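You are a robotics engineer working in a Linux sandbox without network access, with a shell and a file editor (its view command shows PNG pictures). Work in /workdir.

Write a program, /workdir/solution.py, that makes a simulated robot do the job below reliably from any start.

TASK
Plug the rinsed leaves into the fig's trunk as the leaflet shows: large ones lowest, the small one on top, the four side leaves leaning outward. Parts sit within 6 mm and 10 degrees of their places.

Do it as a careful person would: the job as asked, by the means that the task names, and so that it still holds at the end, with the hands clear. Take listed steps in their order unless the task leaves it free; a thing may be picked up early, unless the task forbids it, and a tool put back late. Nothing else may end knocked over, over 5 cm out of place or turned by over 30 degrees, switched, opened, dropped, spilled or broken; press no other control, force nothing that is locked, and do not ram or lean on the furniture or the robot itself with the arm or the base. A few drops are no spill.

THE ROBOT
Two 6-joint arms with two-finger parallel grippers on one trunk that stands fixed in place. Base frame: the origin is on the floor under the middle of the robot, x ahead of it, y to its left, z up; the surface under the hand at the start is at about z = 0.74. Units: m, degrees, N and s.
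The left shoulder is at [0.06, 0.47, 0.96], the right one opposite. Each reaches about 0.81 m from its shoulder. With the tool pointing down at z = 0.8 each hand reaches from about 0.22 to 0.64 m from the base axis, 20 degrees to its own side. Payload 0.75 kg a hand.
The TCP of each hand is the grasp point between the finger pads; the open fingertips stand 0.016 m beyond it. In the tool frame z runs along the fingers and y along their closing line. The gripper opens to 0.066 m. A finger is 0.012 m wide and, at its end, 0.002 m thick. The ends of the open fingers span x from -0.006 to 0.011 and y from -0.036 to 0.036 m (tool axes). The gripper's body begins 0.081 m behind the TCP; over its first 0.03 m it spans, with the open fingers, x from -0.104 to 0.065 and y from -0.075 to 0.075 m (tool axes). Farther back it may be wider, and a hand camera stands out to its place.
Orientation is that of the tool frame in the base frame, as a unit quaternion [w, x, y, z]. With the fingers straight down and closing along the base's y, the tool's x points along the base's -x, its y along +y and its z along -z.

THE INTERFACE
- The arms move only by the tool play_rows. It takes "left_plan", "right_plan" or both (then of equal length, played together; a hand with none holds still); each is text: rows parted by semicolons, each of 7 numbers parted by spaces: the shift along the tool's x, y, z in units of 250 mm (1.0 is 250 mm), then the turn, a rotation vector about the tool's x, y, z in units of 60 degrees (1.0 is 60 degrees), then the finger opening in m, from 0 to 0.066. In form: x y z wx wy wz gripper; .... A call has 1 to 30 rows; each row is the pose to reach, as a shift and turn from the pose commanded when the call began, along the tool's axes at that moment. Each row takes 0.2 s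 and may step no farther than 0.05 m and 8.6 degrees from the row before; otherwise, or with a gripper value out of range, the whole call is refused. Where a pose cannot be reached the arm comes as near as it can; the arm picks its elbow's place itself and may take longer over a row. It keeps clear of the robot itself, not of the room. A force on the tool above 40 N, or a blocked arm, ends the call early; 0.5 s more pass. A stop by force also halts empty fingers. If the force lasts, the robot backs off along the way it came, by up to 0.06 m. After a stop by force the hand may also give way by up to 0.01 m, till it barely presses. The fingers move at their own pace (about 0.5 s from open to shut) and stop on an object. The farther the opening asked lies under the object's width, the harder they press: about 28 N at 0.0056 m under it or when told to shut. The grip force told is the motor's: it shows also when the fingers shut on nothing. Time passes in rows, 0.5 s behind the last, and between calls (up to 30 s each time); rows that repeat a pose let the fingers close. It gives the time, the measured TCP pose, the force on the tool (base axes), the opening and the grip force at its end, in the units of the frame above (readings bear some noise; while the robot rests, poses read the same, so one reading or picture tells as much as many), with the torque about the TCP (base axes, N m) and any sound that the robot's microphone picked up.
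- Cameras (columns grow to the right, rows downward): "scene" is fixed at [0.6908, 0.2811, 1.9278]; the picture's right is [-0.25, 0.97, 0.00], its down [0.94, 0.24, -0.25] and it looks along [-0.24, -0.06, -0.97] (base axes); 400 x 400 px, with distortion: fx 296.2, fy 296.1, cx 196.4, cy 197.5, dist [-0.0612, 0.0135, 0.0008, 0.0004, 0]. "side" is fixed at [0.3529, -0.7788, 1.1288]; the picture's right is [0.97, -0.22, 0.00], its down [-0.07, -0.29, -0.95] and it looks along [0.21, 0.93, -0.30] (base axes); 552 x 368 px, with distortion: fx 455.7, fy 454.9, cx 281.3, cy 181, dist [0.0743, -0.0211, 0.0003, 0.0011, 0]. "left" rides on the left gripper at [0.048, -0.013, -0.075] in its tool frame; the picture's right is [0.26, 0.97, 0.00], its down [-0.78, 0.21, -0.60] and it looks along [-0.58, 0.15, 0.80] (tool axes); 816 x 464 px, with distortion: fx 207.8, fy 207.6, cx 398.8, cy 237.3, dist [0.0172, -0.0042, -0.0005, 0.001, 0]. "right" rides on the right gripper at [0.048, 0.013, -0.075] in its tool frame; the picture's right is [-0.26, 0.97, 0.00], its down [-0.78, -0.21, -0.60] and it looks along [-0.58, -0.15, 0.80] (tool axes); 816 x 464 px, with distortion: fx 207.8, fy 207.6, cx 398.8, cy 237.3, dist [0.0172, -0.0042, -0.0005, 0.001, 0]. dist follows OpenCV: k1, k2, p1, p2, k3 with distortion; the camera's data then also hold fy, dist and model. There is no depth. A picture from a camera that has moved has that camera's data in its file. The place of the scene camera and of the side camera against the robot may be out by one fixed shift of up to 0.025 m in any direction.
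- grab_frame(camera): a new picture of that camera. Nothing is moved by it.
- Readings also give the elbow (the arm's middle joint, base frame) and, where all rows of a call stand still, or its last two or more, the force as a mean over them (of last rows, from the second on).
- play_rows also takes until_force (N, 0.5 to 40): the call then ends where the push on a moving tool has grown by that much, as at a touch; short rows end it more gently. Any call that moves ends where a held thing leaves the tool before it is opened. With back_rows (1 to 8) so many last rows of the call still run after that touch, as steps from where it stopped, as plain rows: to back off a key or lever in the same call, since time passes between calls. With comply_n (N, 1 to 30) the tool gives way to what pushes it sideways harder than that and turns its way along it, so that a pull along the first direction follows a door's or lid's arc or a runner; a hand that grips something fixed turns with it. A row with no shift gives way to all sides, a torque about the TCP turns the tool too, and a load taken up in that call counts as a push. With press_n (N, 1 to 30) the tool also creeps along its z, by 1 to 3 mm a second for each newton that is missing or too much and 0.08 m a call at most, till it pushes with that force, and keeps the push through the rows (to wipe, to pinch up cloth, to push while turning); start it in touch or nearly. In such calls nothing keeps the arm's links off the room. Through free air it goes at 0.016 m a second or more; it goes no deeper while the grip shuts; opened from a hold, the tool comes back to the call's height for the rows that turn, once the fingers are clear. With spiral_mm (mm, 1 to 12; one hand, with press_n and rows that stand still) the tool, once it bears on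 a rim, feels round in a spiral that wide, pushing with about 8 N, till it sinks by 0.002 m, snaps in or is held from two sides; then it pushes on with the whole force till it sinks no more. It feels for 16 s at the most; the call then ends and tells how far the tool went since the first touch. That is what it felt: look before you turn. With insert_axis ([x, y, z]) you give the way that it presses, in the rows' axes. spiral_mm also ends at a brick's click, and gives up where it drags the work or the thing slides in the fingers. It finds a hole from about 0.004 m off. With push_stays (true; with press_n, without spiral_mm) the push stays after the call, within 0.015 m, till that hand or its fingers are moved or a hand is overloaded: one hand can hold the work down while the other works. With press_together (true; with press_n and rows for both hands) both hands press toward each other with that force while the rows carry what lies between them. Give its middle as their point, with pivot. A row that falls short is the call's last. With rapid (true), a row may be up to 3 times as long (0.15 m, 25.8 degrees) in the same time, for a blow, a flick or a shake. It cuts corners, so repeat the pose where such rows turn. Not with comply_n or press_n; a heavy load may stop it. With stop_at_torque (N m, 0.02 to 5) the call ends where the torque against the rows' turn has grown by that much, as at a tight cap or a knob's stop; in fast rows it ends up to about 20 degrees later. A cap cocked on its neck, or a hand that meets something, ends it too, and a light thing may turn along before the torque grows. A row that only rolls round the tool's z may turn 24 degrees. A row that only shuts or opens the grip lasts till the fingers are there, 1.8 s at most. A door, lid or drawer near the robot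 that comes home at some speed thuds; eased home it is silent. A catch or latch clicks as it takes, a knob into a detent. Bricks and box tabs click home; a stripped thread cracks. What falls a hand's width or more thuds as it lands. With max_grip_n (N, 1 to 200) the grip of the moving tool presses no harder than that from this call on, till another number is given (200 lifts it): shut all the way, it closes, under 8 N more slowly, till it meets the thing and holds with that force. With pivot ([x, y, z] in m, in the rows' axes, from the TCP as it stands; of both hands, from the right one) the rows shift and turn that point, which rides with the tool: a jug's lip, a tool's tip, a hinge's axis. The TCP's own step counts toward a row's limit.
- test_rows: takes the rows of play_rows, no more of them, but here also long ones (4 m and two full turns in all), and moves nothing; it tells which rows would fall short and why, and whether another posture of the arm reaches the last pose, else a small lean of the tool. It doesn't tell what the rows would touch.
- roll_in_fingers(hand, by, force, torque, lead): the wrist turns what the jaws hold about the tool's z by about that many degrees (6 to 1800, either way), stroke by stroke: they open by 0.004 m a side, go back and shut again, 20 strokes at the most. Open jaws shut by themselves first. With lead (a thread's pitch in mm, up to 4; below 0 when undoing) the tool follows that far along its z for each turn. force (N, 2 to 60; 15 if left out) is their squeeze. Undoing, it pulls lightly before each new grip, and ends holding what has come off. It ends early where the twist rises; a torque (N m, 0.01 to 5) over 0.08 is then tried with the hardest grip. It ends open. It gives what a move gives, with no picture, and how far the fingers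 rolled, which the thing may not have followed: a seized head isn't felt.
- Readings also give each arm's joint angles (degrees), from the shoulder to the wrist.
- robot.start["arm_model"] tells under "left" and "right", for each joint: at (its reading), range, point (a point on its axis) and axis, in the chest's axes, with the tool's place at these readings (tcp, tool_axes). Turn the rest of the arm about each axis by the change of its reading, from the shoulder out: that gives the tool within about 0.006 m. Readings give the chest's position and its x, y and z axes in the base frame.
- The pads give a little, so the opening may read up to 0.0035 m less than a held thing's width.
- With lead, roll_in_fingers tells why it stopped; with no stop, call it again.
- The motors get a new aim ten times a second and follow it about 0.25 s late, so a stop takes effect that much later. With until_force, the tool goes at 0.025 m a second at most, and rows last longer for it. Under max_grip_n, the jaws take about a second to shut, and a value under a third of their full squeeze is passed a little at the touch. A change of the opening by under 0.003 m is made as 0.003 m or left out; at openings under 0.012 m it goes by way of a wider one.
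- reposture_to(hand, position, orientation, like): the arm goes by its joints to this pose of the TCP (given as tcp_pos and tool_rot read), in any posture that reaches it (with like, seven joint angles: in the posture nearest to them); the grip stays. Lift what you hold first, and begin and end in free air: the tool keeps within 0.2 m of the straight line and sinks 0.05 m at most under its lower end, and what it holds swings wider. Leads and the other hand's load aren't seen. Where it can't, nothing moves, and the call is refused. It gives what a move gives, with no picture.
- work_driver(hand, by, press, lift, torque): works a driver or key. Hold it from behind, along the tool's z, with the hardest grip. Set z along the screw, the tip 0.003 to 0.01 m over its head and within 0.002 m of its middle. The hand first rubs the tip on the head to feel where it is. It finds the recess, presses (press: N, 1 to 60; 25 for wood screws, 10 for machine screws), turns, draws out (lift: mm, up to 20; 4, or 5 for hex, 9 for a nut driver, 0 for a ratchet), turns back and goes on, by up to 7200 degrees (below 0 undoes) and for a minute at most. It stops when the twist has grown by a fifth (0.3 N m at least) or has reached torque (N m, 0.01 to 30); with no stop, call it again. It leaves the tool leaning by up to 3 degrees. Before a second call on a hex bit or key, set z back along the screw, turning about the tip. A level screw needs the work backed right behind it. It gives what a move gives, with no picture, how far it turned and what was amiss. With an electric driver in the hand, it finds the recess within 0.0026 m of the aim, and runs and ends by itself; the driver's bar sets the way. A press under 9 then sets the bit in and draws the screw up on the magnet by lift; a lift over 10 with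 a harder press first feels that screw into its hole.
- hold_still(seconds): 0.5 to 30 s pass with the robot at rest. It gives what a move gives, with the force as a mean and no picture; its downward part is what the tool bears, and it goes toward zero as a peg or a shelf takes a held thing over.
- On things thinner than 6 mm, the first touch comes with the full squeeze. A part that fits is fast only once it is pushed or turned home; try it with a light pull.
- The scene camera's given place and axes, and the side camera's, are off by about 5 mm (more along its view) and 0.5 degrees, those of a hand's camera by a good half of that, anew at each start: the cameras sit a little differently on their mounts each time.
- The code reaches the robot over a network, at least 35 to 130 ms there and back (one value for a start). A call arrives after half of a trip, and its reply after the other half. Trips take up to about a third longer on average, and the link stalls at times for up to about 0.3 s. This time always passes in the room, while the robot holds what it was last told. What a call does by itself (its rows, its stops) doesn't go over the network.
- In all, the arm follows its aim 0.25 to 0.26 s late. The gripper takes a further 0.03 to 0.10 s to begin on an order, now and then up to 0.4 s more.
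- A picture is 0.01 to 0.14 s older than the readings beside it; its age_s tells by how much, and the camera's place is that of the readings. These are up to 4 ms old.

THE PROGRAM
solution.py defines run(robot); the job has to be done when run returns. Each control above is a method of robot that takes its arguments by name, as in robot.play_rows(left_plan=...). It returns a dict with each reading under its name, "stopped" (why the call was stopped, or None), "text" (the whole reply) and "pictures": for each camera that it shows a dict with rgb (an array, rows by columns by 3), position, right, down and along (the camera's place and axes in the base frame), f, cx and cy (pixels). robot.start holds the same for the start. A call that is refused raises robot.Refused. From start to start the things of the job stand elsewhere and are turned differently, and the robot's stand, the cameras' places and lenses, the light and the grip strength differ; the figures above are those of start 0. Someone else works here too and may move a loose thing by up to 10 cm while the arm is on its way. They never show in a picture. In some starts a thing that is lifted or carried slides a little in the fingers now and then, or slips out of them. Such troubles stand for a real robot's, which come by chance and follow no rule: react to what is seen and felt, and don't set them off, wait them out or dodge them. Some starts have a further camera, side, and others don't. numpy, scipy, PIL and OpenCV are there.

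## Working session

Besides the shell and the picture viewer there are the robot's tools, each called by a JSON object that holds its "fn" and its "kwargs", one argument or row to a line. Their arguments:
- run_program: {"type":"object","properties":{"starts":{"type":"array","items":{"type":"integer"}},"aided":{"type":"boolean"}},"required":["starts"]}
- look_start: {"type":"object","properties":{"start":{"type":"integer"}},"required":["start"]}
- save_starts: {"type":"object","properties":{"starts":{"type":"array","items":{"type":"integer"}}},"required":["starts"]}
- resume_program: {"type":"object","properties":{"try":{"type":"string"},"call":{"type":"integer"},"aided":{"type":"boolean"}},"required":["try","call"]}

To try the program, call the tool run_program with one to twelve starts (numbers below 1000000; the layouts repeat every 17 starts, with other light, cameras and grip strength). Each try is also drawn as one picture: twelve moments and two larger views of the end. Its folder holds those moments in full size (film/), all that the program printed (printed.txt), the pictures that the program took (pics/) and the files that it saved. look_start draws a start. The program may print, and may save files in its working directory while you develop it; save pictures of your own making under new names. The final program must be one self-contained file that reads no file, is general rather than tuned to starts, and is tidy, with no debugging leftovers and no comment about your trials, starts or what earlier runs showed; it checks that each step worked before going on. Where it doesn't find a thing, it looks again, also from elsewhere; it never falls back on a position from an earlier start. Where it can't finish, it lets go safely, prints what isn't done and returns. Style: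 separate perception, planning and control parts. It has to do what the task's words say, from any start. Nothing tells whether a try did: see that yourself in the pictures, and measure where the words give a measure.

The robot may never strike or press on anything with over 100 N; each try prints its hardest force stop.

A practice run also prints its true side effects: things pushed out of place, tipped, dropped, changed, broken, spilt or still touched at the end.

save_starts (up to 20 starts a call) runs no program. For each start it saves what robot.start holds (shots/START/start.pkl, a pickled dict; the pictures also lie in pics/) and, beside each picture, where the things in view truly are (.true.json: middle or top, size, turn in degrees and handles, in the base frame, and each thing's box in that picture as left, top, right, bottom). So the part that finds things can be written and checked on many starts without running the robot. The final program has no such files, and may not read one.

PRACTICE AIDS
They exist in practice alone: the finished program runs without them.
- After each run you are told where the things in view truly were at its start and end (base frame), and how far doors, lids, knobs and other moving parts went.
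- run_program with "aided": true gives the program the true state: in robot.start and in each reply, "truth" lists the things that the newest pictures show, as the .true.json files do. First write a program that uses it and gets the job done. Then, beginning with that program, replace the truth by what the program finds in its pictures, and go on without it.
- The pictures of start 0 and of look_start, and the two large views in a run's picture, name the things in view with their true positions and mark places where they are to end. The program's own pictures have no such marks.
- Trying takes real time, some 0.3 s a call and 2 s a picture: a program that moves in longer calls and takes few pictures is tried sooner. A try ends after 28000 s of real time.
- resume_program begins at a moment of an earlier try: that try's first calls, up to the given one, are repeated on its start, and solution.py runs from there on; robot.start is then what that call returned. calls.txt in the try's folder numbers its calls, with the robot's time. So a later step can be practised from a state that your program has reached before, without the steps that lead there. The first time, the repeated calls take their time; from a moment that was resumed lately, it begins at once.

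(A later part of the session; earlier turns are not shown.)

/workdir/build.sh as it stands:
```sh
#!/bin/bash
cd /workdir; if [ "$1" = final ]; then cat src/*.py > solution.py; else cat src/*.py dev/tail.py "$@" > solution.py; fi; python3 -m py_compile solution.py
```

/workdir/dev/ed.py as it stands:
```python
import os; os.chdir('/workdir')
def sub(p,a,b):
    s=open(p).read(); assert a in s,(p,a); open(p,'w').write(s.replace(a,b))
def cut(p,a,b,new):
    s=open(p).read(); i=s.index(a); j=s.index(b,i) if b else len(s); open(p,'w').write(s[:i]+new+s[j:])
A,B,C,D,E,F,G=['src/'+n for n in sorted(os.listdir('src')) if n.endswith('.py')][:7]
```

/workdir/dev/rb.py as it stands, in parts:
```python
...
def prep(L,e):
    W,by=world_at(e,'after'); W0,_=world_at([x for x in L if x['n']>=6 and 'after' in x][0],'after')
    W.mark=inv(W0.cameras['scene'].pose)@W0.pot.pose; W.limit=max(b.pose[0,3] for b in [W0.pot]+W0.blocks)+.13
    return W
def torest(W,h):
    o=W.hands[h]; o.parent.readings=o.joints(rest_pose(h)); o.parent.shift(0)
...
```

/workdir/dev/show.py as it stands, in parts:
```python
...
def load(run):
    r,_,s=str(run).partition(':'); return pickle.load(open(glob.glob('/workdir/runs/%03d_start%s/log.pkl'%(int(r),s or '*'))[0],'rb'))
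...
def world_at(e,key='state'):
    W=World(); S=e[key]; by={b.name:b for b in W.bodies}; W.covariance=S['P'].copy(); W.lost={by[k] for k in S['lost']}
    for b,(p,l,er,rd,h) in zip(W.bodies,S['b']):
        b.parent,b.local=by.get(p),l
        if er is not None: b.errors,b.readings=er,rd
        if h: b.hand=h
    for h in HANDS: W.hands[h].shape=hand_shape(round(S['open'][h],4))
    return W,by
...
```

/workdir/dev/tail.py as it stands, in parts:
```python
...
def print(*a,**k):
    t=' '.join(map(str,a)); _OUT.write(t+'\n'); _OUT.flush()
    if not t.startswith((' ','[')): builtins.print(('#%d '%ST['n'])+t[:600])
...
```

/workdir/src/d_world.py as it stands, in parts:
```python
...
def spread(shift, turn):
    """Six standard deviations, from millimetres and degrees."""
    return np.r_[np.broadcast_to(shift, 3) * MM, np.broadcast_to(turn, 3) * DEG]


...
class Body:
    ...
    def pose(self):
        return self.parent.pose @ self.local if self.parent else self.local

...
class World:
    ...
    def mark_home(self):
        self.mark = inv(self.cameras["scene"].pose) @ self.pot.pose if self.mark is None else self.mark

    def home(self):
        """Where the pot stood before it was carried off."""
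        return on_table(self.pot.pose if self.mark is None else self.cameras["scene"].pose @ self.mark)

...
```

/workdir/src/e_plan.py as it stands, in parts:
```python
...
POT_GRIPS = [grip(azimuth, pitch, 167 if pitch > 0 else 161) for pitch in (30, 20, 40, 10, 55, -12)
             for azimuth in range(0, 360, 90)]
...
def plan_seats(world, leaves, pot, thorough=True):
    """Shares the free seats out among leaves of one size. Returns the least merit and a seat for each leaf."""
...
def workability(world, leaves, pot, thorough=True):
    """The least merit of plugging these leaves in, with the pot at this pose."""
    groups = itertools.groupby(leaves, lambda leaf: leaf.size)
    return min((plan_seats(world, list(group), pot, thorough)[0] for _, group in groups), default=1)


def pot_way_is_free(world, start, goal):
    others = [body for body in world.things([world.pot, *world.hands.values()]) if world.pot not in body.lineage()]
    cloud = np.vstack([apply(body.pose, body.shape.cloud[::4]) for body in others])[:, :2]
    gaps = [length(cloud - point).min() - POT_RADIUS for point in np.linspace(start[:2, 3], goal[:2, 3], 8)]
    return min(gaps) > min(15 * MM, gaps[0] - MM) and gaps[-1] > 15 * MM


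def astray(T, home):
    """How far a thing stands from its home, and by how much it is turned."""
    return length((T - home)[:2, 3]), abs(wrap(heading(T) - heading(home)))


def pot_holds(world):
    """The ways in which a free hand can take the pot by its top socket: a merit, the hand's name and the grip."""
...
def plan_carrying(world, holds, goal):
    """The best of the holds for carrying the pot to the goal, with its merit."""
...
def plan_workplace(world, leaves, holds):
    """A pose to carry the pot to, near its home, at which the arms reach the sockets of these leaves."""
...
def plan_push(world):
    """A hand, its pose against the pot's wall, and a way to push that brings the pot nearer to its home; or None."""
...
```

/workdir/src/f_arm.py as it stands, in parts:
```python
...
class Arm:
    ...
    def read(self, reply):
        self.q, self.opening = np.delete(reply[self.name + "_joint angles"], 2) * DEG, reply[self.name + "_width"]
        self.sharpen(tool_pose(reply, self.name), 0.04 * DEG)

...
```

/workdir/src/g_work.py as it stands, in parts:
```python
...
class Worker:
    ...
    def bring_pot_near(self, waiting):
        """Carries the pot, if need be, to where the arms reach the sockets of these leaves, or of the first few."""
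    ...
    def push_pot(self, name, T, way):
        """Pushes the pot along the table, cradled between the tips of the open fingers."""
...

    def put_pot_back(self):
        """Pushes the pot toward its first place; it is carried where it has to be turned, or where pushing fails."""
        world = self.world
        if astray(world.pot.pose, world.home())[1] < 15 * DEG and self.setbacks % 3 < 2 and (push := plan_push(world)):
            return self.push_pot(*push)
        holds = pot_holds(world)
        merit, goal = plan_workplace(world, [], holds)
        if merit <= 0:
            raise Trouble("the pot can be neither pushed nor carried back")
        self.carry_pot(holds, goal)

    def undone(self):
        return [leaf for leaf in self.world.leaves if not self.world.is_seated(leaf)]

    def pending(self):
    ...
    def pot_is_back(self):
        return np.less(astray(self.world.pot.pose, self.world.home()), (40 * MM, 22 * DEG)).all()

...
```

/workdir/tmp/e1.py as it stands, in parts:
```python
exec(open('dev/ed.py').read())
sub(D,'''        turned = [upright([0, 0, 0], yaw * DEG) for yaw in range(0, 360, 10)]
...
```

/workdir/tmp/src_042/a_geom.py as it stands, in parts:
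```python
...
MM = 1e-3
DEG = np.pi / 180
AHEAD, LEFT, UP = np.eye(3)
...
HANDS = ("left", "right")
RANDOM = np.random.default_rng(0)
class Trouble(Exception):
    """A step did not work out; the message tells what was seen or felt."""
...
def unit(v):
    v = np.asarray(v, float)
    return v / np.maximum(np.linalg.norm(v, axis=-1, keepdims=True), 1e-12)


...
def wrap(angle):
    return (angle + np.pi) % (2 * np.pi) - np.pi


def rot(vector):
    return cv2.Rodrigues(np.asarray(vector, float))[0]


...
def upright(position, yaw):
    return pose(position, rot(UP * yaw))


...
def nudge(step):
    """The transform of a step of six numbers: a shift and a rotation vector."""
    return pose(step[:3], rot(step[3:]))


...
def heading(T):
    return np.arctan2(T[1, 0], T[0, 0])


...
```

```bash
cd /workdir; cat > tmp/e2.py <<'EOF'
exec(open('dev/ed.py').read())
cut(G,'''    def put_pot_back(self):''','''    def undone(self):''','''    def put_pot_back(self):
        """Pushes the pot toward its first place; it is carried where it has to be turned, or where pushing fails."""
        world = self.world
        push = plan_push(world)
        if not push or astray(world.pot.pose, world.home())[1] > 15 * DEG or self.setbacks % 3 == 2:
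            holds = pot_holds(world)
            merit, goal = plan_workplace(world, [], holds)
            if merit > 0 and not (push and self.setbacks % 4 == 3):
                return self.carry_pot(holds, goal)
        if not push:
            raise Trouble("the pot can be neither pushed nor carried back")
        self.push_pot(*push)

''')
EOF
python tmp/e2.py; ./build.sh; cat > dev/pb.py <<'EOF'
"""simulates the pot's way out and back; stage 1 saves the work places"""
exec(open('/workdir/dev/rb.py').read().split("def build")[0])
part=int(sys.argv[1]); res=[]
class Sim(Worker):
    def __init__(s,W): s.world=W; s.setbacks=0; s.steps=[]
    def carry_pot(s,holds,goal):
        s.world.mark_home(); s.steps.append('c'); s.world.pot.local=goal@nudge(RANDOM.normal(size=6)*spread([3,3,0],[0,0,2.5]))
dirs=sorted(glob.glob('/workdir/runs/03[4589]_start*')+glob.glob('/workdir/runs/04[024]_start*'))
for d in dirs[part::2]:
    L=pickle.load(open(d+'/log.pkl','rb'))['log']; tag=d.split('/')[-1]
    e=[x for x in L if x['name']=='scene' and 'after' in x][0]
    for rep in range(2):
        W=prep(L,e); W.mark=None; W.lost=set(); S=Sim(W)
        middle=np.mean([b.pose[1,3] for b in W.blocks])
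        for l in W.leaves: l.hand='left' if l.parent.pose[1,3]>middle else 'right'
        for h in HANDS: torest(W,h)
        ms=[]
        for k,l in enumerate(W.leaves):
            waiting=W.leaves[k:]; S.bring_pot_near(waiting)
            m,seats=plan_seats(W,[o for o in waiting if o.size==l.size],W.pot.pose); ms.append(round(float(m),2))
            l.parent,l.local=W.pot,seats[RANDOM.integers(len(seats)) if l.size=='small' else 0]@nudge(spread(0,[0,2.8,0]))
        a=astray(W.pot.pose,W.home()); print(tag,rep,''.join(S.steps),ms,np.round(W.pot.pose[:2,3],2),'head %.0f d %.0f turn %.0f'%(wrap(2*heading(W.pot.pose))/2/DEG,a[0]*1e3,a[1]/DEG),flush=True)
        res.append((tag,e['after'],W.limit,W.mark,W.pot.local,[l.local for l in W.leaves]))
        pickle.dump(res,open('/workdir/tmp/pb%d.pkl'%part,'wb'))
EOF
export OMP_NUM_THREADS=1 OPENBLAS_NUM_THREADS=1; (python dev/pb.py 0 > tmp/pb0.txt 2>&1 &); (python dev/pb.py 1 > tmp/pb1.txt 2>&1 &); sleep 240; cat tmp/pb0.txt tmp/pb1.txt
```

```text
034_start74 0 c [0.98, 0.98, 0.99, 1.0, 0.93] [ 0.54 -0.02] head 61 d 44 turn 37
034_start74 1 c [0.98, 0.98, 0.91, 1.0, 1.0] [0.52 0.01] head 47 d 74 turn 23
034_start78 0 c [1.0, 1.0, 0.98, 0.98, 0.98] [ 0.46 -0.03] head -35 d 153 turn 2
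034_start78 1 c [1.0, 1.0, 0.84, 0.84, 0.98] [ 0.44 -0.05] head -31 d 164 turn 3
034_start84 0 c [1.0, 1.0, 0.98, 0.98, 0.76] [ 0.46 -0.02] head -39 d 148 turn 14
034_start84 1 c [0.98, 1.0, 0.98, 0.98, 0.43] [0.55 0.02] head -63 d 105 turn 38
035_start87 0 c [0.98, 0.98, 0.91, 1.0, 1.0] [ 0.52 -0.01] head 51 d 89 turn 36
035_start87 1 c [0.98, 0.98, 0.95, 1.0, 1.0] [ 0.5  -0.02] head 48 d 110 turn 33
035_start89 0 c [1.0, 1.0, 0.98, 0.98, 0.98] [ 0.45 -0.04] head -34 d 154 turn 1
035_start89 1 c [1.0, 1.0, 0.84, 0.84, 0.47] [ 0.44 -0.08] head -32 d 162 turn 3
035_start91 0 c [0.98, 0.98, 0.99, 1.0, 1.0] [ 0.53 -0.02] head 56 d 59 turn 34
035_start91 1 c [0.98, 0.98, 0.99, 1.0, 1.0] [0.53 0.01] head 59 d 70 turn 36
035_start93 0 c [0.98, 1.0, 0.98, 0.98, 0.98] [0.54 0.02] head -67 d 95 turn 35
035_start93 1 c [1.0, 1.0, 0.84, 0.84, 0.98] [ 0.46 -0.02] head -33 d 150 turn 1
035_start95 0 c [1.0, 1.0, 0.98, 0.98, 0.85] [ 0.45 -0.  ] head -44 d 176 turn 10
035_start95 1 c [1.0, 1.0, 0.98, 0.98, 0.74] [ 0.44 -0.07] head -35 d 175 turn 1
035_start97 0 c [1.0, 1.0, 0.91, 1.0, 1.0] [ 0.48 -0.06] head 46 d 146 turn 15
035_start97 1 c [0.98, 0.98, 0.99, 1.0, 1.0] [ 0.52 -0.05] head 71 d 109 turn 41
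038_start100 0 c [1.0, 1.0, 0.98, 0.98, 0.85] [ 0.45 -0.05] head -37 d 176 turn 13
038_start100 1 c [1.0, 1.0, 0.98, 0.98, 0.98] [ 0.44 -0.04] head -32 d 180 turn 7
038_start102 0 c [0.98, 0.98, 0.99, 1.0, 0.83] [ 0.54 -0.03] head 61 d 68 turn 56
038_start102 1 c [0.98, 0.98, 0.83, 1.0, 1.0] [ 0.53 -0.  ] head 50 d 79 turn 45
038_start104 0 c [0.98, 0.98, 0.88, 1.0, 0.84] [ 0.55 -0.03] head 57 d 47 turn 44
038_start104 1 c [0.98, 0.98, 0.91, 1.0, 1.0] [ 0.55 -0.01] head 56 d 53 turn 42
038_start106 0 c [1.0, 1.0, 0.98, 0.98, 0.98] [ 0.46 -0.02] head -37 d 153 turn 3
038_start106 1 c [1.0, 1.0, 0.98, 0.98, 0.7] [ 0.45 -0.04] head -41 d 163 turn 6
038_start108 0 c [0.98, 0.98, 0.95, 1.0, 1.0] [0.55 0.01] head 55 d 59 turn 32
038_start108 1 c [0.98, 0.98, 0.99, 1.0, 1.0] [ 0.51 -0.02] head 52 d 81 turn 30
038_start110 0 c [0.98, 1.0, 0.98, 0.98, 0.43] [0.56 0.03] head -64 d 94 turn 26
038_start110 1 c [0.98, 1.0, 0.98, 0.98, 0.71] [0.54 0.02] head -63 d 103 turn 26
039_start101 0 c [1.0, 1.0, 0.84, 0.84, 0.98] [ 0.47 -0.  ] head -35 d 148 turn 9
039_start101 1 c [0.98, 1.0, 0.98, 0.98, 0.47] [0.53 0.  ] head -65 d 105 turn 39
039_start112 0 c [1.0, 1.0, 0.84, 0.84, 0.98] [ 0.45 -0.05] head -32 d 151 turn 3
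039_start112 1 cc [1.0, 1.0, 0.98, 0.98, 0.95] [ 0.46 -0.02] head -38 d 150 turn 4
039_start114 0 c [0.99, 1.0, 0.99, 1.0, 0.83] [ 0.49 -0.07] head 55 d 127 turn 25
039_start114 1 c [0.98, 0.98, 1.0, 1.0, 0.75] [ 0.53 -0.06] head 70 d 92 turn 40
039_start116 0 c [1.0, 1.0, 0.98, 0.98, 0.98] [ 0.45 -0.05] head -33 d 172 turn 9
039_start116 1 c [1.0, 1.0, 0.79, 0.79, 1.0] [ 0.42 -0.04] head -26 d 199 turn 3
039_start118 0 c [1.0, 1.0, 0.98, 0.98, 1.0] [ 0.44 -0.03] head -33 d 165 turn 10
039_start118 1 c [1.0, 1.0, 0.86, 0.86, 0.98] [ 0.43 -0.07] head -32 d 162 turn 9
039_start120 0 cc [0.98, 0.98, 0.91, 1.0, 1.0] [ 0.5  -0.05] head 51 d 85 turn 37
039_start120 1 c [0.98, 0.98, 0.91, 1.0, 1.0] [ 0.51 -0.04] head 52 d 79 turn 38
040_start112 0 c [1.0, 1.0, 0.98, 0.98, 1.0] [ 0.43 -0.02] head -33 d 179 turn 1
040_start112 1 c [1.0, 1.0, 0.98, 0.98, 0.98] [ 0.46 -0.03] head -33 d 149 turn 1
040_start114 0 c [0.99, 1.0, 1.0, 1.0, 0.83] [ 0.48 -0.07] head 54 d 139 turn 26
040_start114 1 c [1.0, 1.0, 0.73, 1.0, 0.98] [ 0.51 -0.06] head 51 d 114 turn 23
040_start123 0 c [1.0, 1.0, 0.8, 0.8, 1.0] [ 0.45 -0.02] head -30 d 162 turn 4
040_start123 1 c [1.0, 1.0, 0.98, 0.98, 0.6] [ 0.46 -0.06] head -34 d 153 turn 1
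040_start125 0 c [0.98, 0.98, 0.99, 1.0, 1.0] [ 0.53 -0.01] head 54 d 55 turn 30
040_start125 1 c [0.98, 0.98, 0.99, 1.0, 1.0] [ 0.54 -0.01] head 57 d 44 turn 33
040_start127 0 c [1.0, 1.0, 0.79, 0.79, 0.98] [ 0.45 -0.05] head -30 d 162 turn 4
040_start127 1 c [0.98, 1.0, 0.98, 0.98, 0.98] [0.54 0.02] head -67 d 101 turn 34
040_start129 0 c [1.0, 1.0, 0.96, 0.96, 0.98] [ 0.44 -0.06] head -32 d 160 turn 1
040_start129 1 c [1.0, 1.0, 0.84, 0.84, 0.66] [ 0.45 -0.07] head -31 d 149 turn 2
034_start75 0 cc [1.0, 1.0, 0.79, 0.79, 1.0] [ 0.43 -0.02] head -27 d 184 turn 3
034_start75 1 c [1.0, 1.0, 0.98, 0.98, 0.98] [ 0.46 -0.03] head -36 d 158 turn 12
034_start81 0 c [1.0, 1.0, 0.91, 1.0, 1.0] [ 0.5  -0.04] head 48 d 147 turn 54
034_start81 1 c [1.0, 1.0, 0.75, 1.0, 1.0] [ 0.5  -0.05] head 49 d 143 turn 55
034_start86 0 c [0.98, 0.98, 0.99, 1.0, 1.0] [ 0.48 -0.06] head 51 d 116 turn 35
034_start86 1 c [0.98, 0.98, 0.99, 1.0, 0.93] [ 0.53 -0.05] head 68 d 62 turn 52
035_start88 0 c [0.98, 1.0, 0.98, 0.98, 0.98] [0.55 0.04] head -64 d 91 turn 37
035_start88 1 c [0.96, 1.0, 0.98, 0.98, 0.98] [0.52 0.04] head -56 d 118 turn 29
035_start90 0 c [1.0, 1.0, 1.0, 1.0, 1.0] [ 0.5  -0.05] head 56 d 135 turn 56
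035_start90 1 c [0.98, 0.98, 1.0, 1.0, 0.71] [ 0.54 -0.05] head 66 d 98 turn 67
035_start92 0 c [1.0, 1.0, 0.9, 0.9, 0.98] [ 0.45 -0.04] head -31 d 160 turn 8
035_start92 1 c [1.0, 1.0, 0.98, 0.98, 0.53] [ 0.46 -0.05] head -35 d 148 turn 12
035_start94 0 c [1.0, 1.0, 0.98, 0.98, 0.98] [0.46 0.  ] head -36 d 160 turn 17
035_start94 1 c [1.0, 1.0, 0.77, 0.77, 0.73] [ 0.46 -0.06] head -30 d 140 turn 11
035_start96 0 c [0.95, 1.0, 0.99, 0.99, 1.0] [0.53 0.06] head -76 d 96 turn 63
035_start96 1 c [0.98, 1.0, 0.98, 0.98, 0.98] [0.55 0.04] head -67 d 72 turn 54
035_start98 0 c [0.98, 0.98, 0.94, 1.0, 0.83] [ 0.51 -0.06] head 55 d 130 turn 60
035_start98 1 c [0.98, 0.98, 0.74, 1.0, 0.98] [ 0.55 -0.02] head 56 d 100 turn 61
038_start101 0 c [1.0, 1.0, 0.98, 0.98, 0.66] [ 0.45 -0.06] head -37 d 159 turn 11
038_start101 1 c [1.0, 1.0, 0.98, 0.98, 0.74] [ 0.46 -0.04] head -36 d 150 turn 11
038_start103 0 c [0.98, 0.98, 0.91, 1.0, 0.98] [ 0.51 -0.05] head 53 d 75 turn 39
038_start103 1 c [0.98, 0.98, 0.99, 1.0, 1.0] [ 0.47 -0.04] head 46 d 120 turn 31
038_start105 0 c [1.0, 1.0, 0.98, 0.98, 0.62] [ 0.46 -0.05] head -35 d 164 turn 4
038_start105 1 c [1.0, 1.0, 0.98, 0.98, 0.63] [ 0.46 -0.03] head -39 d 159 turn 8
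038_start107 0 c [1.0, 1.0, 0.99, 1.0, 1.0] [ 0.51 -0.02] head 50 d 131 turn 49
038_start107 1 c [0.98, 0.98, 0.91, 1.0, 0.83] [ 0.54 -0.03] head 58 d 96 turn 57
038_start109 0 c [1.0, 1.0, 0.98, 0.98, 1.0] [ 0.43 -0.04] head -34 d 185 turn 10
038_start109 1 c [1.0, 1.0, 0.98, 0.98, 0.8] [ 0.43 -0.07] head -35 d 173 turn 11
038_start99 0 c [1.0, 1.0, 0.84, 0.84, 0.86] [ 0.45 -0.07] head -31 d 161 turn 7
038_start99 1 cc [0.95, 1.0, 0.71, 0.71, 1.0] [ 0.41 -0.07] head -26 d 196 turn 3
039_start111 0 c [1.0, 1.0, 0.98, 0.98, 0.71] [ 0.47 -0.02] head -38 d 150 turn 23
039_start111 1 c [1.0, 1.0, 0.87, 0.87, 1.0] [ 0.44 -0.04] head -30 d 176 turn 15
039_start113 0 c [0.98, 1.0, 0.98, 0.98, 1.0] [0.54 0.07] head -70 d 100 turn 56
039_start113 1 c [0.94, 1.0, 0.87, 0.87, 1.0] [0.52 0.09] head -61 d 127 turn 47
039_start115 0 c [0.98, 0.98, 0.93, 1.0, 1.0] [ 0.53 -0.03] head 55 d 110 turn 60
039_start115 1 c [0.98, 0.98, 1.0, 1.0, 1.0] [ 0.52 -0.02] head 58 d 123 turn 63
039_start117 0 c [1.0, 1.0, 0.84, 0.84, 0.93] [ 0.45 -0.06] head -31 d 148 turn 4
039_start117 1 c [1.0, 1.0, 0.98, 0.98, 0.98] [ 0.43 -0.05] head -35 d 168 turn 8
039_start119 0 c [0.98, 0.98, 0.91, 1.0, 0.98] [ 0.54 -0.03] head 56 d 53 turn 53
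039_start119 1 c [0.99, 0.99, 0.91, 1.0, 1.0] [ 0.52 -0.03] head 52 d 65 turn 49
039_start121 0 c [0.98, 0.98, 0.91, 1.0, 0.93] [ 0.53 -0.04] head 56 d 63 turn 41
039_start121 1 c [0.98, 0.98, 0.91, 1.0, 1.0] [ 0.51 -0.03] head 50 d 77 turn 36
040_start113 0 c [0.98, 1.0, 0.98, 0.98, 1.0] [0.55 0.05] head -68 d 81 turn 54
040_start113 1 c [0.96, 1.0, 0.98, 0.98, 0.93] [0.54 0.02] head -64 d 64 turn 50
040_start122 0 c [0.95, 1.0, 0.98, 0.98, 0.98] [0.54 0.03] head -69 d 74 turn 43
040_start122 1 c [0.99, 1.0, 0.98, 0.98, 0.87] [0.54 0.03] head -62 d 77 turn 36
040_start124 0 c [0.99, 0.99, 0.99, 1.0, 1.0] [ 0.51 -0.04] head 54 d 125 turn 54
040_start124 1 c [0.98, 0.98, 1.0, 1.0, 0.92] [ 0.52 -0.04] head 58 d 115 turn 59
040_start126 0 c [1.0, 1.0, 0.93, 0.93, 0.98] [ 0.43 -0.06] head -32 d 165 turn 8
040_start126 1 c [1.0, 1.0, 0.98, 0.98, 0.98] [ 0.45 -0.02] head -37 d 160 turn 13
```

```bash
cd /workdir; sleep 100; cat > dev/pb2.py <<'EOF'
"""simulates the pot's way back from saved work places; with 'hard', from places with head about -33 or +42"""
exec(open('/workdir/dev/rb.py').read().split("def build")[0])
part=int(sys.argv[1]); hard=len(sys.argv)>2; bad=0; n=0
class Sim(Worker):
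    def __init__(s,W): s.world=W; s.setbacks=0; s.steps=[]
    def carry_pot(s,holds,goal):
        k=plan_carrying(s.world,holds,goal)[1]; s.steps.append('c%s%d'%(k[1][0],[i for i,g in enumerate(POT_GRIPS) if g is k[2]][0])); s.world.pot.local=goal@nudge(RANDOM.normal(size=6)*spread([3,3,0],[0,0,2.5]))
    def push_pot(s,name,T,way):
        s.steps.append('p'); s.world.pot.local=pose(way-unit(way)*8*MM)@s.world.pot.local@nudge(RANDOM.normal(size=6)*spread([4,4,0],[0,0,5]))
for tag,after,limit,mark,pot,ls in pickle.load(open('/workdir/tmp/pb%d.pkl'%part,'rb')):
    W,_=world_at({'after':after},'after'); W.limit,W.mark,W.lost=limit,mark,set()
    for h in HANDS: torest(W,h)
    if hard:
        middle=np.mean([b.pose[1,3] for b in W.blocks])
        for l in W.leaves: l.hand='left' if l.parent.pose[1,3]>middle else 'right'
        home=W.home()
        for _ in range(3000):
            x,y,t=RANDOM.uniform([-0.2,-0.13,-70*DEG],[0,0.15,70*DEG]); pot=upright(home[:3,3]+[x,y,0],heading(home)+t)
            if abs(t)>15*DEG and abs(wrap(2*heading(pot))/2)<44*DEG and pot_way_is_free(W,home,pot) and workability(W,W.leaves,pot,False)>.5: break
        else: continue
        old=[l.parent for l in W.leaves]
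    W.pot.local=pot
    for l,T in zip(W.leaves,ls): l.parent,l.local=W.pot,T
    S=Sim(W); a0=astray(W.pot.pose,W.home())
    for k in range(12):
        if S.pot_is_back(): break
        try: S.put_pot_back(); S.setbacks=0
        except Trouble: S.steps.append('x'); S.setbacks+=1
    a=astray(W.pot.pose,W.home()); n+=1; bad+=not S.pot_is_back()
    if hard or len(S.steps)>2 or not S.pot_is_back(): print(tag,np.round(pot[:2,3],2),'head %.0f d %.0f turn %.0f'%(wrap(2*heading(pot))/2/DEG,a0[0]*1e3,a0[1]/DEG),' '.join(S.steps),'-> d %.0f turn %.0f'%(a[0]*1e3,a[1]/DEG),'' if S.pot_is_back() else 'BAD',flush=True)
print(n,'cases',bad,'bad')
EOF
pgrep -f dev/pb.py; wc -l tmp/pb?.txt; export OMP_NUM_THREADS=1 OPENBLAS_NUM_THREADS=1; while pgrep -f "dev/pb.py" >/dev/null; do sleep 3; done; python dev/pb2.py 0 > tmp/q0.txt 2>&1 & python dev/pb2.py 1 > tmp/q1.txt 2>&1; wait; cat tmp/q?.txt
```

```text
   78 tmp/pb0.txt
   78 tmp/pb1.txt
  156 total
78 cases 0 bad
78 cases 0 bad
```

```bash
cd /workdir; export OMP_NUM_THREADS=1 OPENBLAS_NUM_THREADS=1; timeout 560 python dev/pb2.py 0 hard > tmp/q0.txt 2>&1 & timeout 560 python dev/pb2.py 1 hard > tmp/q1.txt 2>&1; wait; cat tmp/q?.txt | cut -c4-120 | awk 'NR%2==0 || /BAD/ || /cases/'
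```

```text
_start74 [ 0.39 -0.09] head -16 d 205 turn 40 p p cr22 -> d 9 turn 6 
_start78 [ 0.41 -0.04] head 30 d 196 turn 64 p cr22 -> d 16 turn 21 
_start84 [ 0.4  -0.09] head 37 d 200 turn 62 p cr20 -> d 6 turn 17 
_start87 [0.46 0.  ] head 33 d 152 turn 18 cr22 -> d 2 turn 0 
_start89 [ 0.41 -0.04] head -19 d 197 turn 16 p cr22 -> d 35 turn 21 
_start91 [0.39 0.04] head -29 d 211 turn 52 p cl20 cl20 cl20 cr20 -> d 3 turn 1 
_start93 [0.44 0.01] head 33 d 180 turn 65 p cr22 cr22 cr22 -> d 39 turn 21 
_start95 [0.42 0.02] head 32 d 215 turn 65 p cr22 cr22 cr22 cr22 cr22 -> d 21 turn 21 
_start97 [ 0.46 -0.04] head -28 d 170 turn 59 p p p x x x x x x x x x -> d 12 turn 56 BAD
_start97 [ 0.44 -0.06] head -35 d 182 turn 66 p p x x x x x x x x x x -> d 11 turn 66 BAD
_start100 [ 0.46 -0.03] head -41 d 162 turn 17 cl20 p -> d 27 turn 2 
_start102 [ 0.43 -0.12] head -24 d 193 turn 29 p cl22 cl22 cl22 -> d 36 turn 15 
_start104 [ 0.45 -0.04] head 35 d 145 turn 22 p -> d 24 turn 18 
_start106 [ 0.42 -0.08] head 34 d 193 turn 69 p cr20 cr20 -> d 31 turn 20 
_start108 [ 0.39 -0.03] head 40 d 200 turn 18 p cr22 -> d 2 turn 4 
_start110 [0.46 0.01] head 32 d 163 turn 70 cr22 cr22 cr22 cr22 cr22 cr22 cr22 cr22 cr22 cr22 cr22 cr22 -> d 44 turn 
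_start101 [ 0.41 -0.09] head 37 d 192 turn 63 p cr20 -> d 20 turn 11 
_start112 [ 0.41 -0.06] head -16 d 192 turn 18 p cr22 -> d 30 turn 21 
_start114 [ 0.44 -0.06] head -30 d 182 turn 59 p p x x x x x x x x x x -> d 16 turn 55 BAD
_start114 [ 0.44 -0.07] head -26 d 182 turn 56 p p cr22 -> d 4 turn 0 
_start116 [ 0.45 -0.05] head 38 d 172 turn 62 cr20 -> d 7 turn 9 
_start118 [ 0.41 -0.01] head 39 d 197 turn 62 p cr22 -> d 19 turn 6 
_start120 [ 0.39 -0.05] head 40 d 193 turn 26 p cr22 -> d 3 turn 2 
_start112 [ 0.46 -0.  ] head 35 d 162 turn 69 cr20 -> d 24 turn 20 
_start114 [ 0.45 -0.07] head -29 d 172 turn 57 p p x x x x x x x x x x -> d 13 turn 64 BAD
_start114 [ 0.43 -0.09] head -24 d 186 turn 52 p x x x x x x x x x x x -> d 22 turn 53 BAD
_start123 [ 0.43 -0.09] head -18 d 184 turn 16 p cl20 -> d 22 turn 3 
_start125 [0.42 0.12] head -43 d 221 turn 67 p cl20 cl20 cr20 -> d 5 turn 3 
_start127 [ 0.42 -0.04] head 31 d 196 turn 64 p cr22 cr22 cr22 cr22 -> d 32 turn 18 
_start129 [ 0.43 -0.04] head 32 d 177 turn 65 p cr20 -> d 19 turn 21 
_start122 [0.39 0.07] head 21 d 220 turn 47 p p cr20 cr20 -> d 31 turn 20 
_start131 [ 0.45 -0.04] head -27 d 188 turn 58 p x x x x x x x x x x x -> d 17 turn 64 BAD
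_start131 [ 0.45 -0.04] head -33 d 188 turn 64 p p x x x x x x x x x x -> d 12 turn 64 BAD
_start133 [ 0.42 -0.04] head -43 d 192 turn 18 p -> d 28 turn 18 
_start135 [0.44 0.02] head 39 d 197 turn 66 p cr20 -> d 13 turn 16 
_start137 [ 0.41 -0.05] head -38 d 186 turn 54 p p x x x x x x x x x x -> d 23 turn 49 BAD
_start137 [ 0.4  -0.03] head -29 d 208 turn 45 p cr20 -> d 5 turn 1 
_start139 [0.43 0.07] head 42 d 215 turn 69 p cr22 cr22 cr22 -> d 24 turn 21 
_start141 [ 0.46 -0.04] head -40 d 173 turn 38 cl20 p x x x x x x x x x x -> d 46 turn 9 BAD
_start141 [ 0.44 -0.05] head 36 d 188 turn 39 p cr20 -> d 3 turn 3 
_start143 [0.43 0.05] head 21 d 236 turn 45 p cr20 -> d 15 turn 11 
_start145 [ 0.44 -0.03] head 44 d 153 turn 62 cr20 -> d 4 turn 2 
_start147 [ 0.39 -0.1 ] head -39 d 204 turn 24 p cl20 -> d 5 turn 3 
_start149 [ 0.44 -0.03] head 38 d 193 turn 49 p cr20 -> d 15 turn 11 
_start151 [ 0.43 -0.01] head 31 d 200 turn 57 p cr20 -> d 25 turn 10 
cases 11 bad
_start75 [ 0.48 -0.01] head 39 d 146 turn 63 cr22 -> d 8 turn 12 
_start81 [ 0.45 -0.02] head -32 d 197 turn 26 p cl20 p -> d 40 turn 8 
_start86 [ 0.43 -0.06] head 41 d 167 turn 24 p cr20 -> d 3 turn 2 
_start88 [ 0.43 -0.01] head 34 d 186 turn 61 p cr22 cr22 -> d 30 turn 19 
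_start90 [ 0.44 -0.03] head 41 d 196 turn 41 cr22 -> d 2 turn 3 
_start92 [0.47 0.03] head -40 d 178 turn 17 cl22 p -> d 22 turn 3 
_start94 [0.51 0.07] head 41 d 167 turn 61 cr22 -> d 9 turn 9 
_start96 [0.52 0.12] head 36 d 155 turn 49 cr22 -> d 14 turn 12 
_start98 [ 0.47 -0.04] head 44 d 170 turn 49 cr22 -> d 10 turn 8 
_start101 [ 0.41 -0.01] head 35 d 203 turn 60 p cr20 -> d 23 turn 14 
_start103 [ 0.4  -0.02] head 43 d 186 turn 28 p cr22 -> d 4 turn 5 
_start105 [ 0.44 -0.03] head 35 d 183 turn 65 p cr22 cr22 cr22 cr22 cr22 cr22 cr22 cr22 cr22 cr22 cr22 -> d 46 turn 2
_start107 [ 0.48 -0.03] head -36 d 156 turn 36 cl20 cl20 p -> d 25 turn 11 
_start109 [0.49 0.  ] head 40 d 153 turn 64 cr22 -> d 23 turn 3 
_start99 [ 0.41 -0.01] head 41 d 208 turn 64 p cr22 -> d 10 turn 6 
_start111 [0.45 0.04] head -41 d 192 turn 26 cl22 -> d 36 turn 10 
_start113 [ 0.39 -0.1 ] head -37 d 199 turn 23 p cl22 -> d 5 turn 3 
_start115 [ 0.47 -0.01] head -39 d 171 turn 34 cl20 p -> d 17 turn 12 
_start117 [ 0.41 -0.04] head 30 d 190 turn 57 p cr22 -> d 18 turn 12 
_start119 [ 0.4 -0. ] head 19 d 187 turn 16 p cr22 -> d 8 turn 4 
_start121 [ 0.42 -0.07] head -36 d 172 turn 51 p cl20 cl20 cl20 cl20 p -> d 23 turn 15 
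_start113 [0.51 0.11] head 35 d 152 turn 49 cr22 -> d 18 turn 5 
_start122 [ 0.4  -0.01] head 35 d 191 turn 61 p cr20 cr20 cr20 cr20 -> d 23 turn 19 
_start124 [ 0.45 -0.06] head -26 d 171 turn 26 p p -> d 12 turn 21 
_start124 [ 0.43 -0.02] head -38 d 202 turn 37 p cl20 cl20 cl20 p x x x x x x x -> d 58 turn 4 BAD
_start126 [ 0.45 -0.07] head 39 d 150 turn 63 cr20 -> d 6 turn 7 
_start128 [ 0.45 -0.03] head 44 d 143 turn 62 cr20 -> d 5 turn 8 
_start96 [ 0.42 -0.1 ] head 38 d 183 turn 52 p cr22 -> d 22 turn 9 
_start130 [ 0.4  -0.09] head 43 d 210 turn 57 p cr22 -> d 23 turn 10 
_start132 [ 0.46 -0.07] head -26 d 193 turn 19 p -> d 26 turn 13 
_start134 [ 0.44 -0.06] head 36 d 173 turn 63 p cr22 cr22 -> d 25 turn 22 
_start136 [ 0.45 -0.02] head -36 d 167 turn 40 p cl20 p -> d 23 turn 17 
_start138 [ 0.46 -0.03] head 43 d 158 turn 29 cr20 -> d 3 turn 1 
_start140 [ 0.41 -0.12] head -19 d 209 turn 15 p p -> d 22 turn 4 
_start142 [0.38 0.06] head 39 d 217 turn 16 p cr20 -> d 2 turn 1 
_start144 [ 0.44 -0.03] head 31 d 177 turn 66 p cr20 cr20 cr20 cr20 cr20 cr20 cr20 cr20 cr20 cr20 cr20 -> d 23 turn 3
_start146 [ 0.41 -0.01] head 32 d 212 turn 66 p cr20 -> d 11 turn 19 
_start148 [ 0.43 -0.07] head -38 d 197 turn 68 p p x x x x x x x x x x -> d 8 turn 70 BAD
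_start150 [ 0.43 -0.04] head 39 d 175 turn 63 p cr20 -> d 19 turn 10 
_start152 [ 0.42 -0.02] head -41 d 182 turn 16 p p -> d 16 turn 8 
cases 7 bad
```

```bash
cd /workdir; grep -h "start\(81\|90\|98\|107\|115\|124\|132\|141\|149\) " tmp/pb?.txt | cut -c4-100; cat > tmp/t4.py <<'EOF'
exec(open('/workdir/dev/rb.py').read().split("def build")[0])
R=[r for p in (0,1) for r in pickle.load(open('/workdir/tmp/pb%d.pkl'%p,'rb'))]
for want in ('044_start141','044_start149','040_start124'):
    tag,after,limit,mark,pot,ls=[r for r in R if r[0]==want][0]
    W,_=world_at({'after':after},'after'); W.limit,W.mark,W.lost=limit,mark,set()
    for h in HANDS: torest(W,h)
    for l,T in zip(W.leaves,ls): l.parent,l.local=W.pot,T
    home=W.home(); print(tag,np.round(home[:2,3],3),round(heading(home)/DEG))
    for turn in (-30,-15,0,15):
        s=''
        for b in range(-180,180,30):
            W.pot.local=upright(home[:3,3]+rot(UP*b*DEG)@AHEAD*.055,heading(home)+turn*DEG)
            p=plan_push(W); s+=' %4s'%('%s%d'%(p[0][0],astray(pose(p[2])@W.pot.pose,home)[0]*1e3) if p else '-')
            s+='+' if pot_holds(W) else ' '
        print('%4d'%turn,s,flush=True)
EOF
python tmp/t4.py
```

```text
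_start141 0 c [0.98, 0.98, 0.99, 1.0, 1.0] [ 0.53 -0.01] head 52 d 135 turn 55
_start141 1 c [0.99, 0.99, 0.54, 0.54, 0.98] [ 0.44 -0.07] head -28 d 181 turn 25
_start149 0 c [1.0, 1.0, 0.98, 0.98, 0.98] [ 0.46 -0.01] head -36 d 176 turn 25
_start149 1 c [1.0, 1.0, 0.84, 0.84, 1.0] [ 0.44 -0.04] head -30 d 196 turn 18
_start81 0 c [1.0, 1.0, 0.91, 1.0, 1.0] [ 0.5  -0.04] head 48 d 147 turn 54
_start81 1 c [1.0, 1.0, 0.75, 1.0, 1.0] [ 0.5  -0.05] head 49 d 143 turn 55
_start90 0 c [1.0, 1.0, 1.0, 1.0, 1.0] [ 0.5  -0.05] head 56 d 135 turn 56
_start90 1 c [0.98, 0.98, 1.0, 1.0, 0.71] [ 0.54 -0.05] head 66 d 98 turn 67
_start98 0 c [0.98, 0.98, 0.94, 1.0, 0.83] [ 0.51 -0.06] head 55 d 130 turn 60
_start98 1 c [0.98, 0.98, 0.74, 1.0, 0.98] [ 0.55 -0.02] head 56 d 100 turn 61
_start107 0 c [1.0, 1.0, 0.99, 1.0, 1.0] [ 0.51 -0.02] head 50 d 131 turn 49
_start107 1 c [0.98, 0.98, 0.91, 1.0, 0.83] [ 0.54 -0.03] head 58 d 96 turn 57
_start115 0 c [0.98, 0.98, 0.93, 1.0, 1.0] [ 0.53 -0.03] head 55 d 110 turn 60
_start115 1 c [0.98, 0.98, 1.0, 1.0, 1.0] [ 0.52 -0.02] head 58 d 123 turn 63
_start124 0 c [0.99, 0.99, 0.99, 1.0, 1.0] [ 0.51 -0.04] head 54 d 125 turn 54
_start124 1 c [0.98, 0.98, 1.0, 1.0, 0.92] [ 0.52 -0.04] head 58 d 115 turn 59
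_start132 0 c [0.98, 0.98, 0.99, 1.0, 1.0] [ 0.52 -0.03] head 56 d 138 turn 63
_start132 1 c [0.98, 0.98, 0.91, 1.0, 1.0] [ 0.56 -0.  ] head 58 d 120 turn 65
044_start141 [ 0.62 -0.1 ] -3
 -30   r15   r15    r5+  r15   r39     -     -     -     -     -+  l27+  r15+
 -15   r15+  r15+   r5+  r15+  r39+    -     -     -     -     -   l27   r15+
   0   r15+  r15+   r5+  r15+  r39+    -+    -+    -     -     -+  l30+  r15+
  15   r15+  r15+  r15+  r15+  r39+    -+    -+    -+    -+    -+  l30+  r15+
044_start149 [ 0.63 -0.07] -11
 -30   r15+  r15   r27   r15     -     -     -     -     -   l36+  l16+   l5+
 -15   r15+  r15   r27   r15     -     -     -     -     -   l36+  l16+   l5+
   0   r15+  r15+  r27+  r15+    -+    -     -     -     -   l36   l16+   l5 
  15   r15+  r15+  r27+  r15+    -+    -+    -     -     -   l36   l16+   l5+
040_start124 [ 0.61 -0.1 ] -1
 -30   r15   r15+   r5+  r15   r39     -     -     -     -   l36+  l16+  r15+
 -15   r15+  r15+   r5+  r15+  r39+    -     -     -     -   l36   l16   r15+
   0   r15+  r15+   r5+  r15+  r39+    -+    -+    -+    -   l36+  l30+  r15+
  15   r15+  r15+  r15+  r15+  r39+    -+    -+    -+    -+    -+  l30+  r15+
```

```bash
cd /workdir; cat > dev/pb3.py <<'EOF'
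"""the way back from near places with head about -33 and a turn of 15..42"""
exec(open('/workdir/dev/pb2.py').read().split("for tag,after")[0])
if os.environ.get('PATCH'): exec(open(os.environ['PATCH']).read())
R=[r for p in (0,1) for r in pickle.load(open('/workdir/tmp/pb%d.pkl'%p,'rb'))]; rs=np.random.default_rng(part); steps=0
for tag,after,limit,mark,pot,ls in R[part::2]*3:
    W,_=world_at({'after':after},'after'); W.limit,W.mark,W.lost=limit,mark,set()
    home=W.home(); h=wrap(2*heading(home))/2
    if not -20*DEG<h<6*DEG: continue
    for hd in HANDS: torest(W,hd)
    middle=np.mean([b.pose[1,3] for b in W.blocks])
    for l in W.leaves: l.hand='left' if l.parent.pose[1,3]>middle else 'right'
    for _ in range(1500):
        x,y,t=rs.uniform([-0.2,-0.13,-42*DEG],[-.1,0.15,-15*DEG]); pot=upright(home[:3,3]+[x,y,0],heading(home)+t)
        if -42*DEG<h+t<-25*DEG and pot_way_is_free(W,home,pot) and workability(W,W.leaves,pot,False)>.7: break
    else: continue
    W.pot.local=pot
    for l,T in zip(W.leaves,ls): l.parent,l.local=W.pot,T
    S=Sim(W); a0=astray(W.pot.pose,W.home()); tr=[]
    for k in range(12):
        if S.pot_is_back(): break
        try: S.put_pot_back(); S.setbacks=0; tr.append('%s(%.0f,%.0f,%.0f)'%(S.steps[-1],*((W.pot.pose-home)[:2,3]*1e3),wrap(heading(W.pot.pose)-heading(home))/DEG))
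        except Trouble: S.steps.append('x'); S.setbacks+=1
    a=astray(W.pot.pose,W.home()); n+=1; bad+=not S.pot_is_back(); steps+=len(tr)
    if len(S.steps)>3 or not S.pot_is_back(): print(tag[4:],np.round(pot[:2,3],2),'head %.0f turn %.0f'%((h+t)/DEG,a0[1]/DEG),' '.join(tr),'' if S.pot_is_back() else 'BAD',flush=True)
print(n,'cases',bad,'bad',steps,'steps')
EOF
export OMP_NUM_THREADS=1 OPENBLAS_NUM_THREADS=1; timeout 560 python dev/pb3.py 0 > tmp/q0.txt 2>&1 & timeout 560 python dev/pb3.py 1 > tmp/q1.txt 2>&1; wait; cat tmp/q?.txt
```

```text
start141 [ 0.43 -0.05] head -27 turn 25 p(-20,6,-32) BAD
start149 [ 0.46 -0.05] head -36 turn 24 cl20(-42,25,-15) cl20(-25,31,-16) cl20(-35,55,-4) p(-8,6,-2) 
start81 [ 0.45 -0.03] head -37 turn 31 p(-31,15,-32) cl20(-41,49,-16) cl20(-38,67,-10) p(-18,24,-14) 
start90 [ 0.44 -0.01] head -38 turn 38 p(-69,34,-39) cl22(-40,69,-19) cl22(-36,62,-19) cl22(-56,54,-22) cl22(-79,60,-11) p(-24,25,-12) 
start107 [ 0.46 -0.05] head -36 turn 37 cl20(-60,40,-16) cl20(-35,75,-14) p(-22,46,-17) p(-5,23,-22) BAD
start115 [ 0.43 -0.03] head -26 turn 22 p(-27,-2,-28) p(-12,-8,-33) BAD
start124 [ 0.44 -0.01] head -32 turn 31 p(-63,20,-41) cl20(-52,41,-20) cl20(-32,58,-22) cl20(-66,55,-18) cl20(-54,80,-10) p(-23,31,-13) 
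start141 [ 0.45 -0.03] head -36 turn 34 p(-26,16,-37) p(-3,15,-30) BAD
start90 [ 0.48 -0.01] head -35 turn 35 cl22(-40,66,-26) cl22(-45,32,-33) cl22(-44,81,-12) p(-22,43,-0) p(-7,40,-7) cr22(-0,5,-3) 
start98 [ 0.44 -0.05] head -36 turn 31 p(-28,-5,-29) p(-7,-4,-33) BAD
start107 [ 0.44 -0.03] head -37 turn 37 p(-33,4,-37) cl20(-31,35,-22) cl20(-49,28,-26) cl20(-60,49,-17) cl20(-21,62,-24) cl20(-22,55,-24) cl20(-50,42,-22) cl20(-66,37,-18) cl20(-28,53,-23) cl20(-38,56,-15) p(-19,27,-17) 
start124 [ 0.43 -0.04] head -35 turn 34 p(-28,13,-35) p(-6,6,-36) BAD
start132 [ 0.46 -0.02] head -32 turn 25 p(-61,16,-35) cl22(-53,67,-16) cl22(-56,61,-14) p(-28,47,-14) p(-17,38,-14) BAD
start136 [ 0.42 -0.02] head -37 turn 41 p(-42,-29,-33) cl20(-24,39,-15) cl20(-24,21,-25) cl20(-17,32,-27) cl20(-13,19,-28) cl20(-33,31,-25) cl20(-19,41,-16) cl20(-34,34,-17) cl20(-10,20,-29) cl20(-39,30,-15) cl20(-17,25,-28) cl20(-42,31,-12) BAD
start141 [ 0.42 -0.04] head -39 turn 36 p(-57,-35,-38) p(-9,-11,-41) BAD
start90 [ 0.43 -0.03] head -35 turn 35 p(-30,14,-30) p(-6,15,-33) BAD
start107 [ 0.43 -0.03] head -39 turn 39 p(-29,6,-27) p(-11,3,-28) BAD
start115 [ 0.44 -0.07] head -30 turn 25 p(-29,-2,-27) p(-10,-7,-27) BAD
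start124 [ 0.42 -0.08] head -37 turn 37 p(-46,-41,-37) p(-1,-33,-34) p(7,-15,-36) BAD
66 cases 13 bad 169 steps
start141 [ 0.43 -0.06] head -35 turn 32 p(-20,4,-39) BAD
start149 [ 0.46 -0.04] head -38 turn 27 cl20(-42,25,-15) cl20(-25,31,-16) cl20(-35,55,-4) p(-8,6,-2) 
start90 [ 0.45 -0.04] head -28 turn 27 p(-25,8,-23) p(-11,-0,-25) BAD
start98 [ 0.46 -0.06] head -27 turn 22 p(-22,3,-23) BAD
start107 [ 0.43 -0.03] head -33 turn 33 p(-31,3,-41) cl20(-56,45,-17) cl20(-39,46,-23) cl20(-44,48,-22) cl20(-46,34,-24) cl20(-57,47,-16) cl20(-59,56,-14) p(-3,25,-15) 
start119 [ 0.39 -0.07] head -31 turn 34 p(-129,-67,-31) p(-9,-43,-37) p(-1,-16,-43) cl22(-28,30,-15) p(-16,3,-12) 
start124 [ 0.45 -0.07] head -26 turn 25 p(-25,2,-26) BAD
start132 [ 0.46 -0.02] head -41 turn 34 cl22(-46,49,-26) cl22(-41,80,-6) p(-22,51,-6) p(-4,29,-9) 
start136 [ 0.44 -0.07] head -30 turn 34 p(-28,-7,-31) cl20(-35,21,-19) cl20(-32,25,-15) cl20(-25,35,-25) cl20(-28,36,-13) p(-8,29,-16) 
start141 [ 0.44 -0.04] head -41 turn 39 cl20(-42,55,-26) cl20(-60,66,-16) cl20(-52,64,-15) p(-41,42,-9) p(-14,24,-9) 
start90 [ 0.43 -0.01] head -30 turn 30 p(-73,26,-31) cl22(-48,89,-16) cl22(-52,46,-30) cl22(-56,53,-22) cl22(-75,38,-24) cl22(-43,50,-27) cl22(-58,74,-13) p(-14,59,-11) p(-3,44,-8) BAD
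start107 [ 0.44 -0.09] head -27 turn 28 p(-31,-6,-36) p(-18,-9,-35) BAD
start115 [ 0.44 -0.03] head -27 turn 22 p(-24,1,-24) BAD
start124 [ 0.46 -0.03] head -36 turn 36 cl20(-56,68,-19) cl20(-46,77,-10) p(-24,42,-13) p(-13,22,-15) 
start132 [ 0.46 -0.02] head -33 turn 25 cl22(-42,77,-9) p(-26,42,-13) p(-9,45,-13) BAD
start136 [ 0.43 -0.  ] head -31 turn 35 p(-17,11,-33) cl20(-20,21,-30) cl20(-27,35,-23) cl20(-35,47,-12) p(1,37,-14) 
start141 [ 0.43 -0.06] head -35 turn 32 p(-25,10,-32) p(-12,-2,-36) BAD
start90 [ 0.48 -0.02] head -36 turn 35 cl22(-72,55,-17) cl22(-61,60,-20) cl22(-33,77,-16) cl22(-67,56,-16) cl22(-52,61,-20) cl22(-67,33,-27) cl22(-78,66,-10) p(-21,40,-12) p(-15,35,-11) 
start107 [ 0.43 -0.11] head -26 turn 26 p(-29,-2,-28) p(-15,-0,-29) BAD
start132 [ 0.46 -0.04] head -36 turn 29 cl22(-65,82,-6) p(-41,35,-17) cl22(-74,50,-10) p(-42,38,-13) p(-30,28,-10) p(-20,20,-11) 
66 cases 10 bad 178 steps
```

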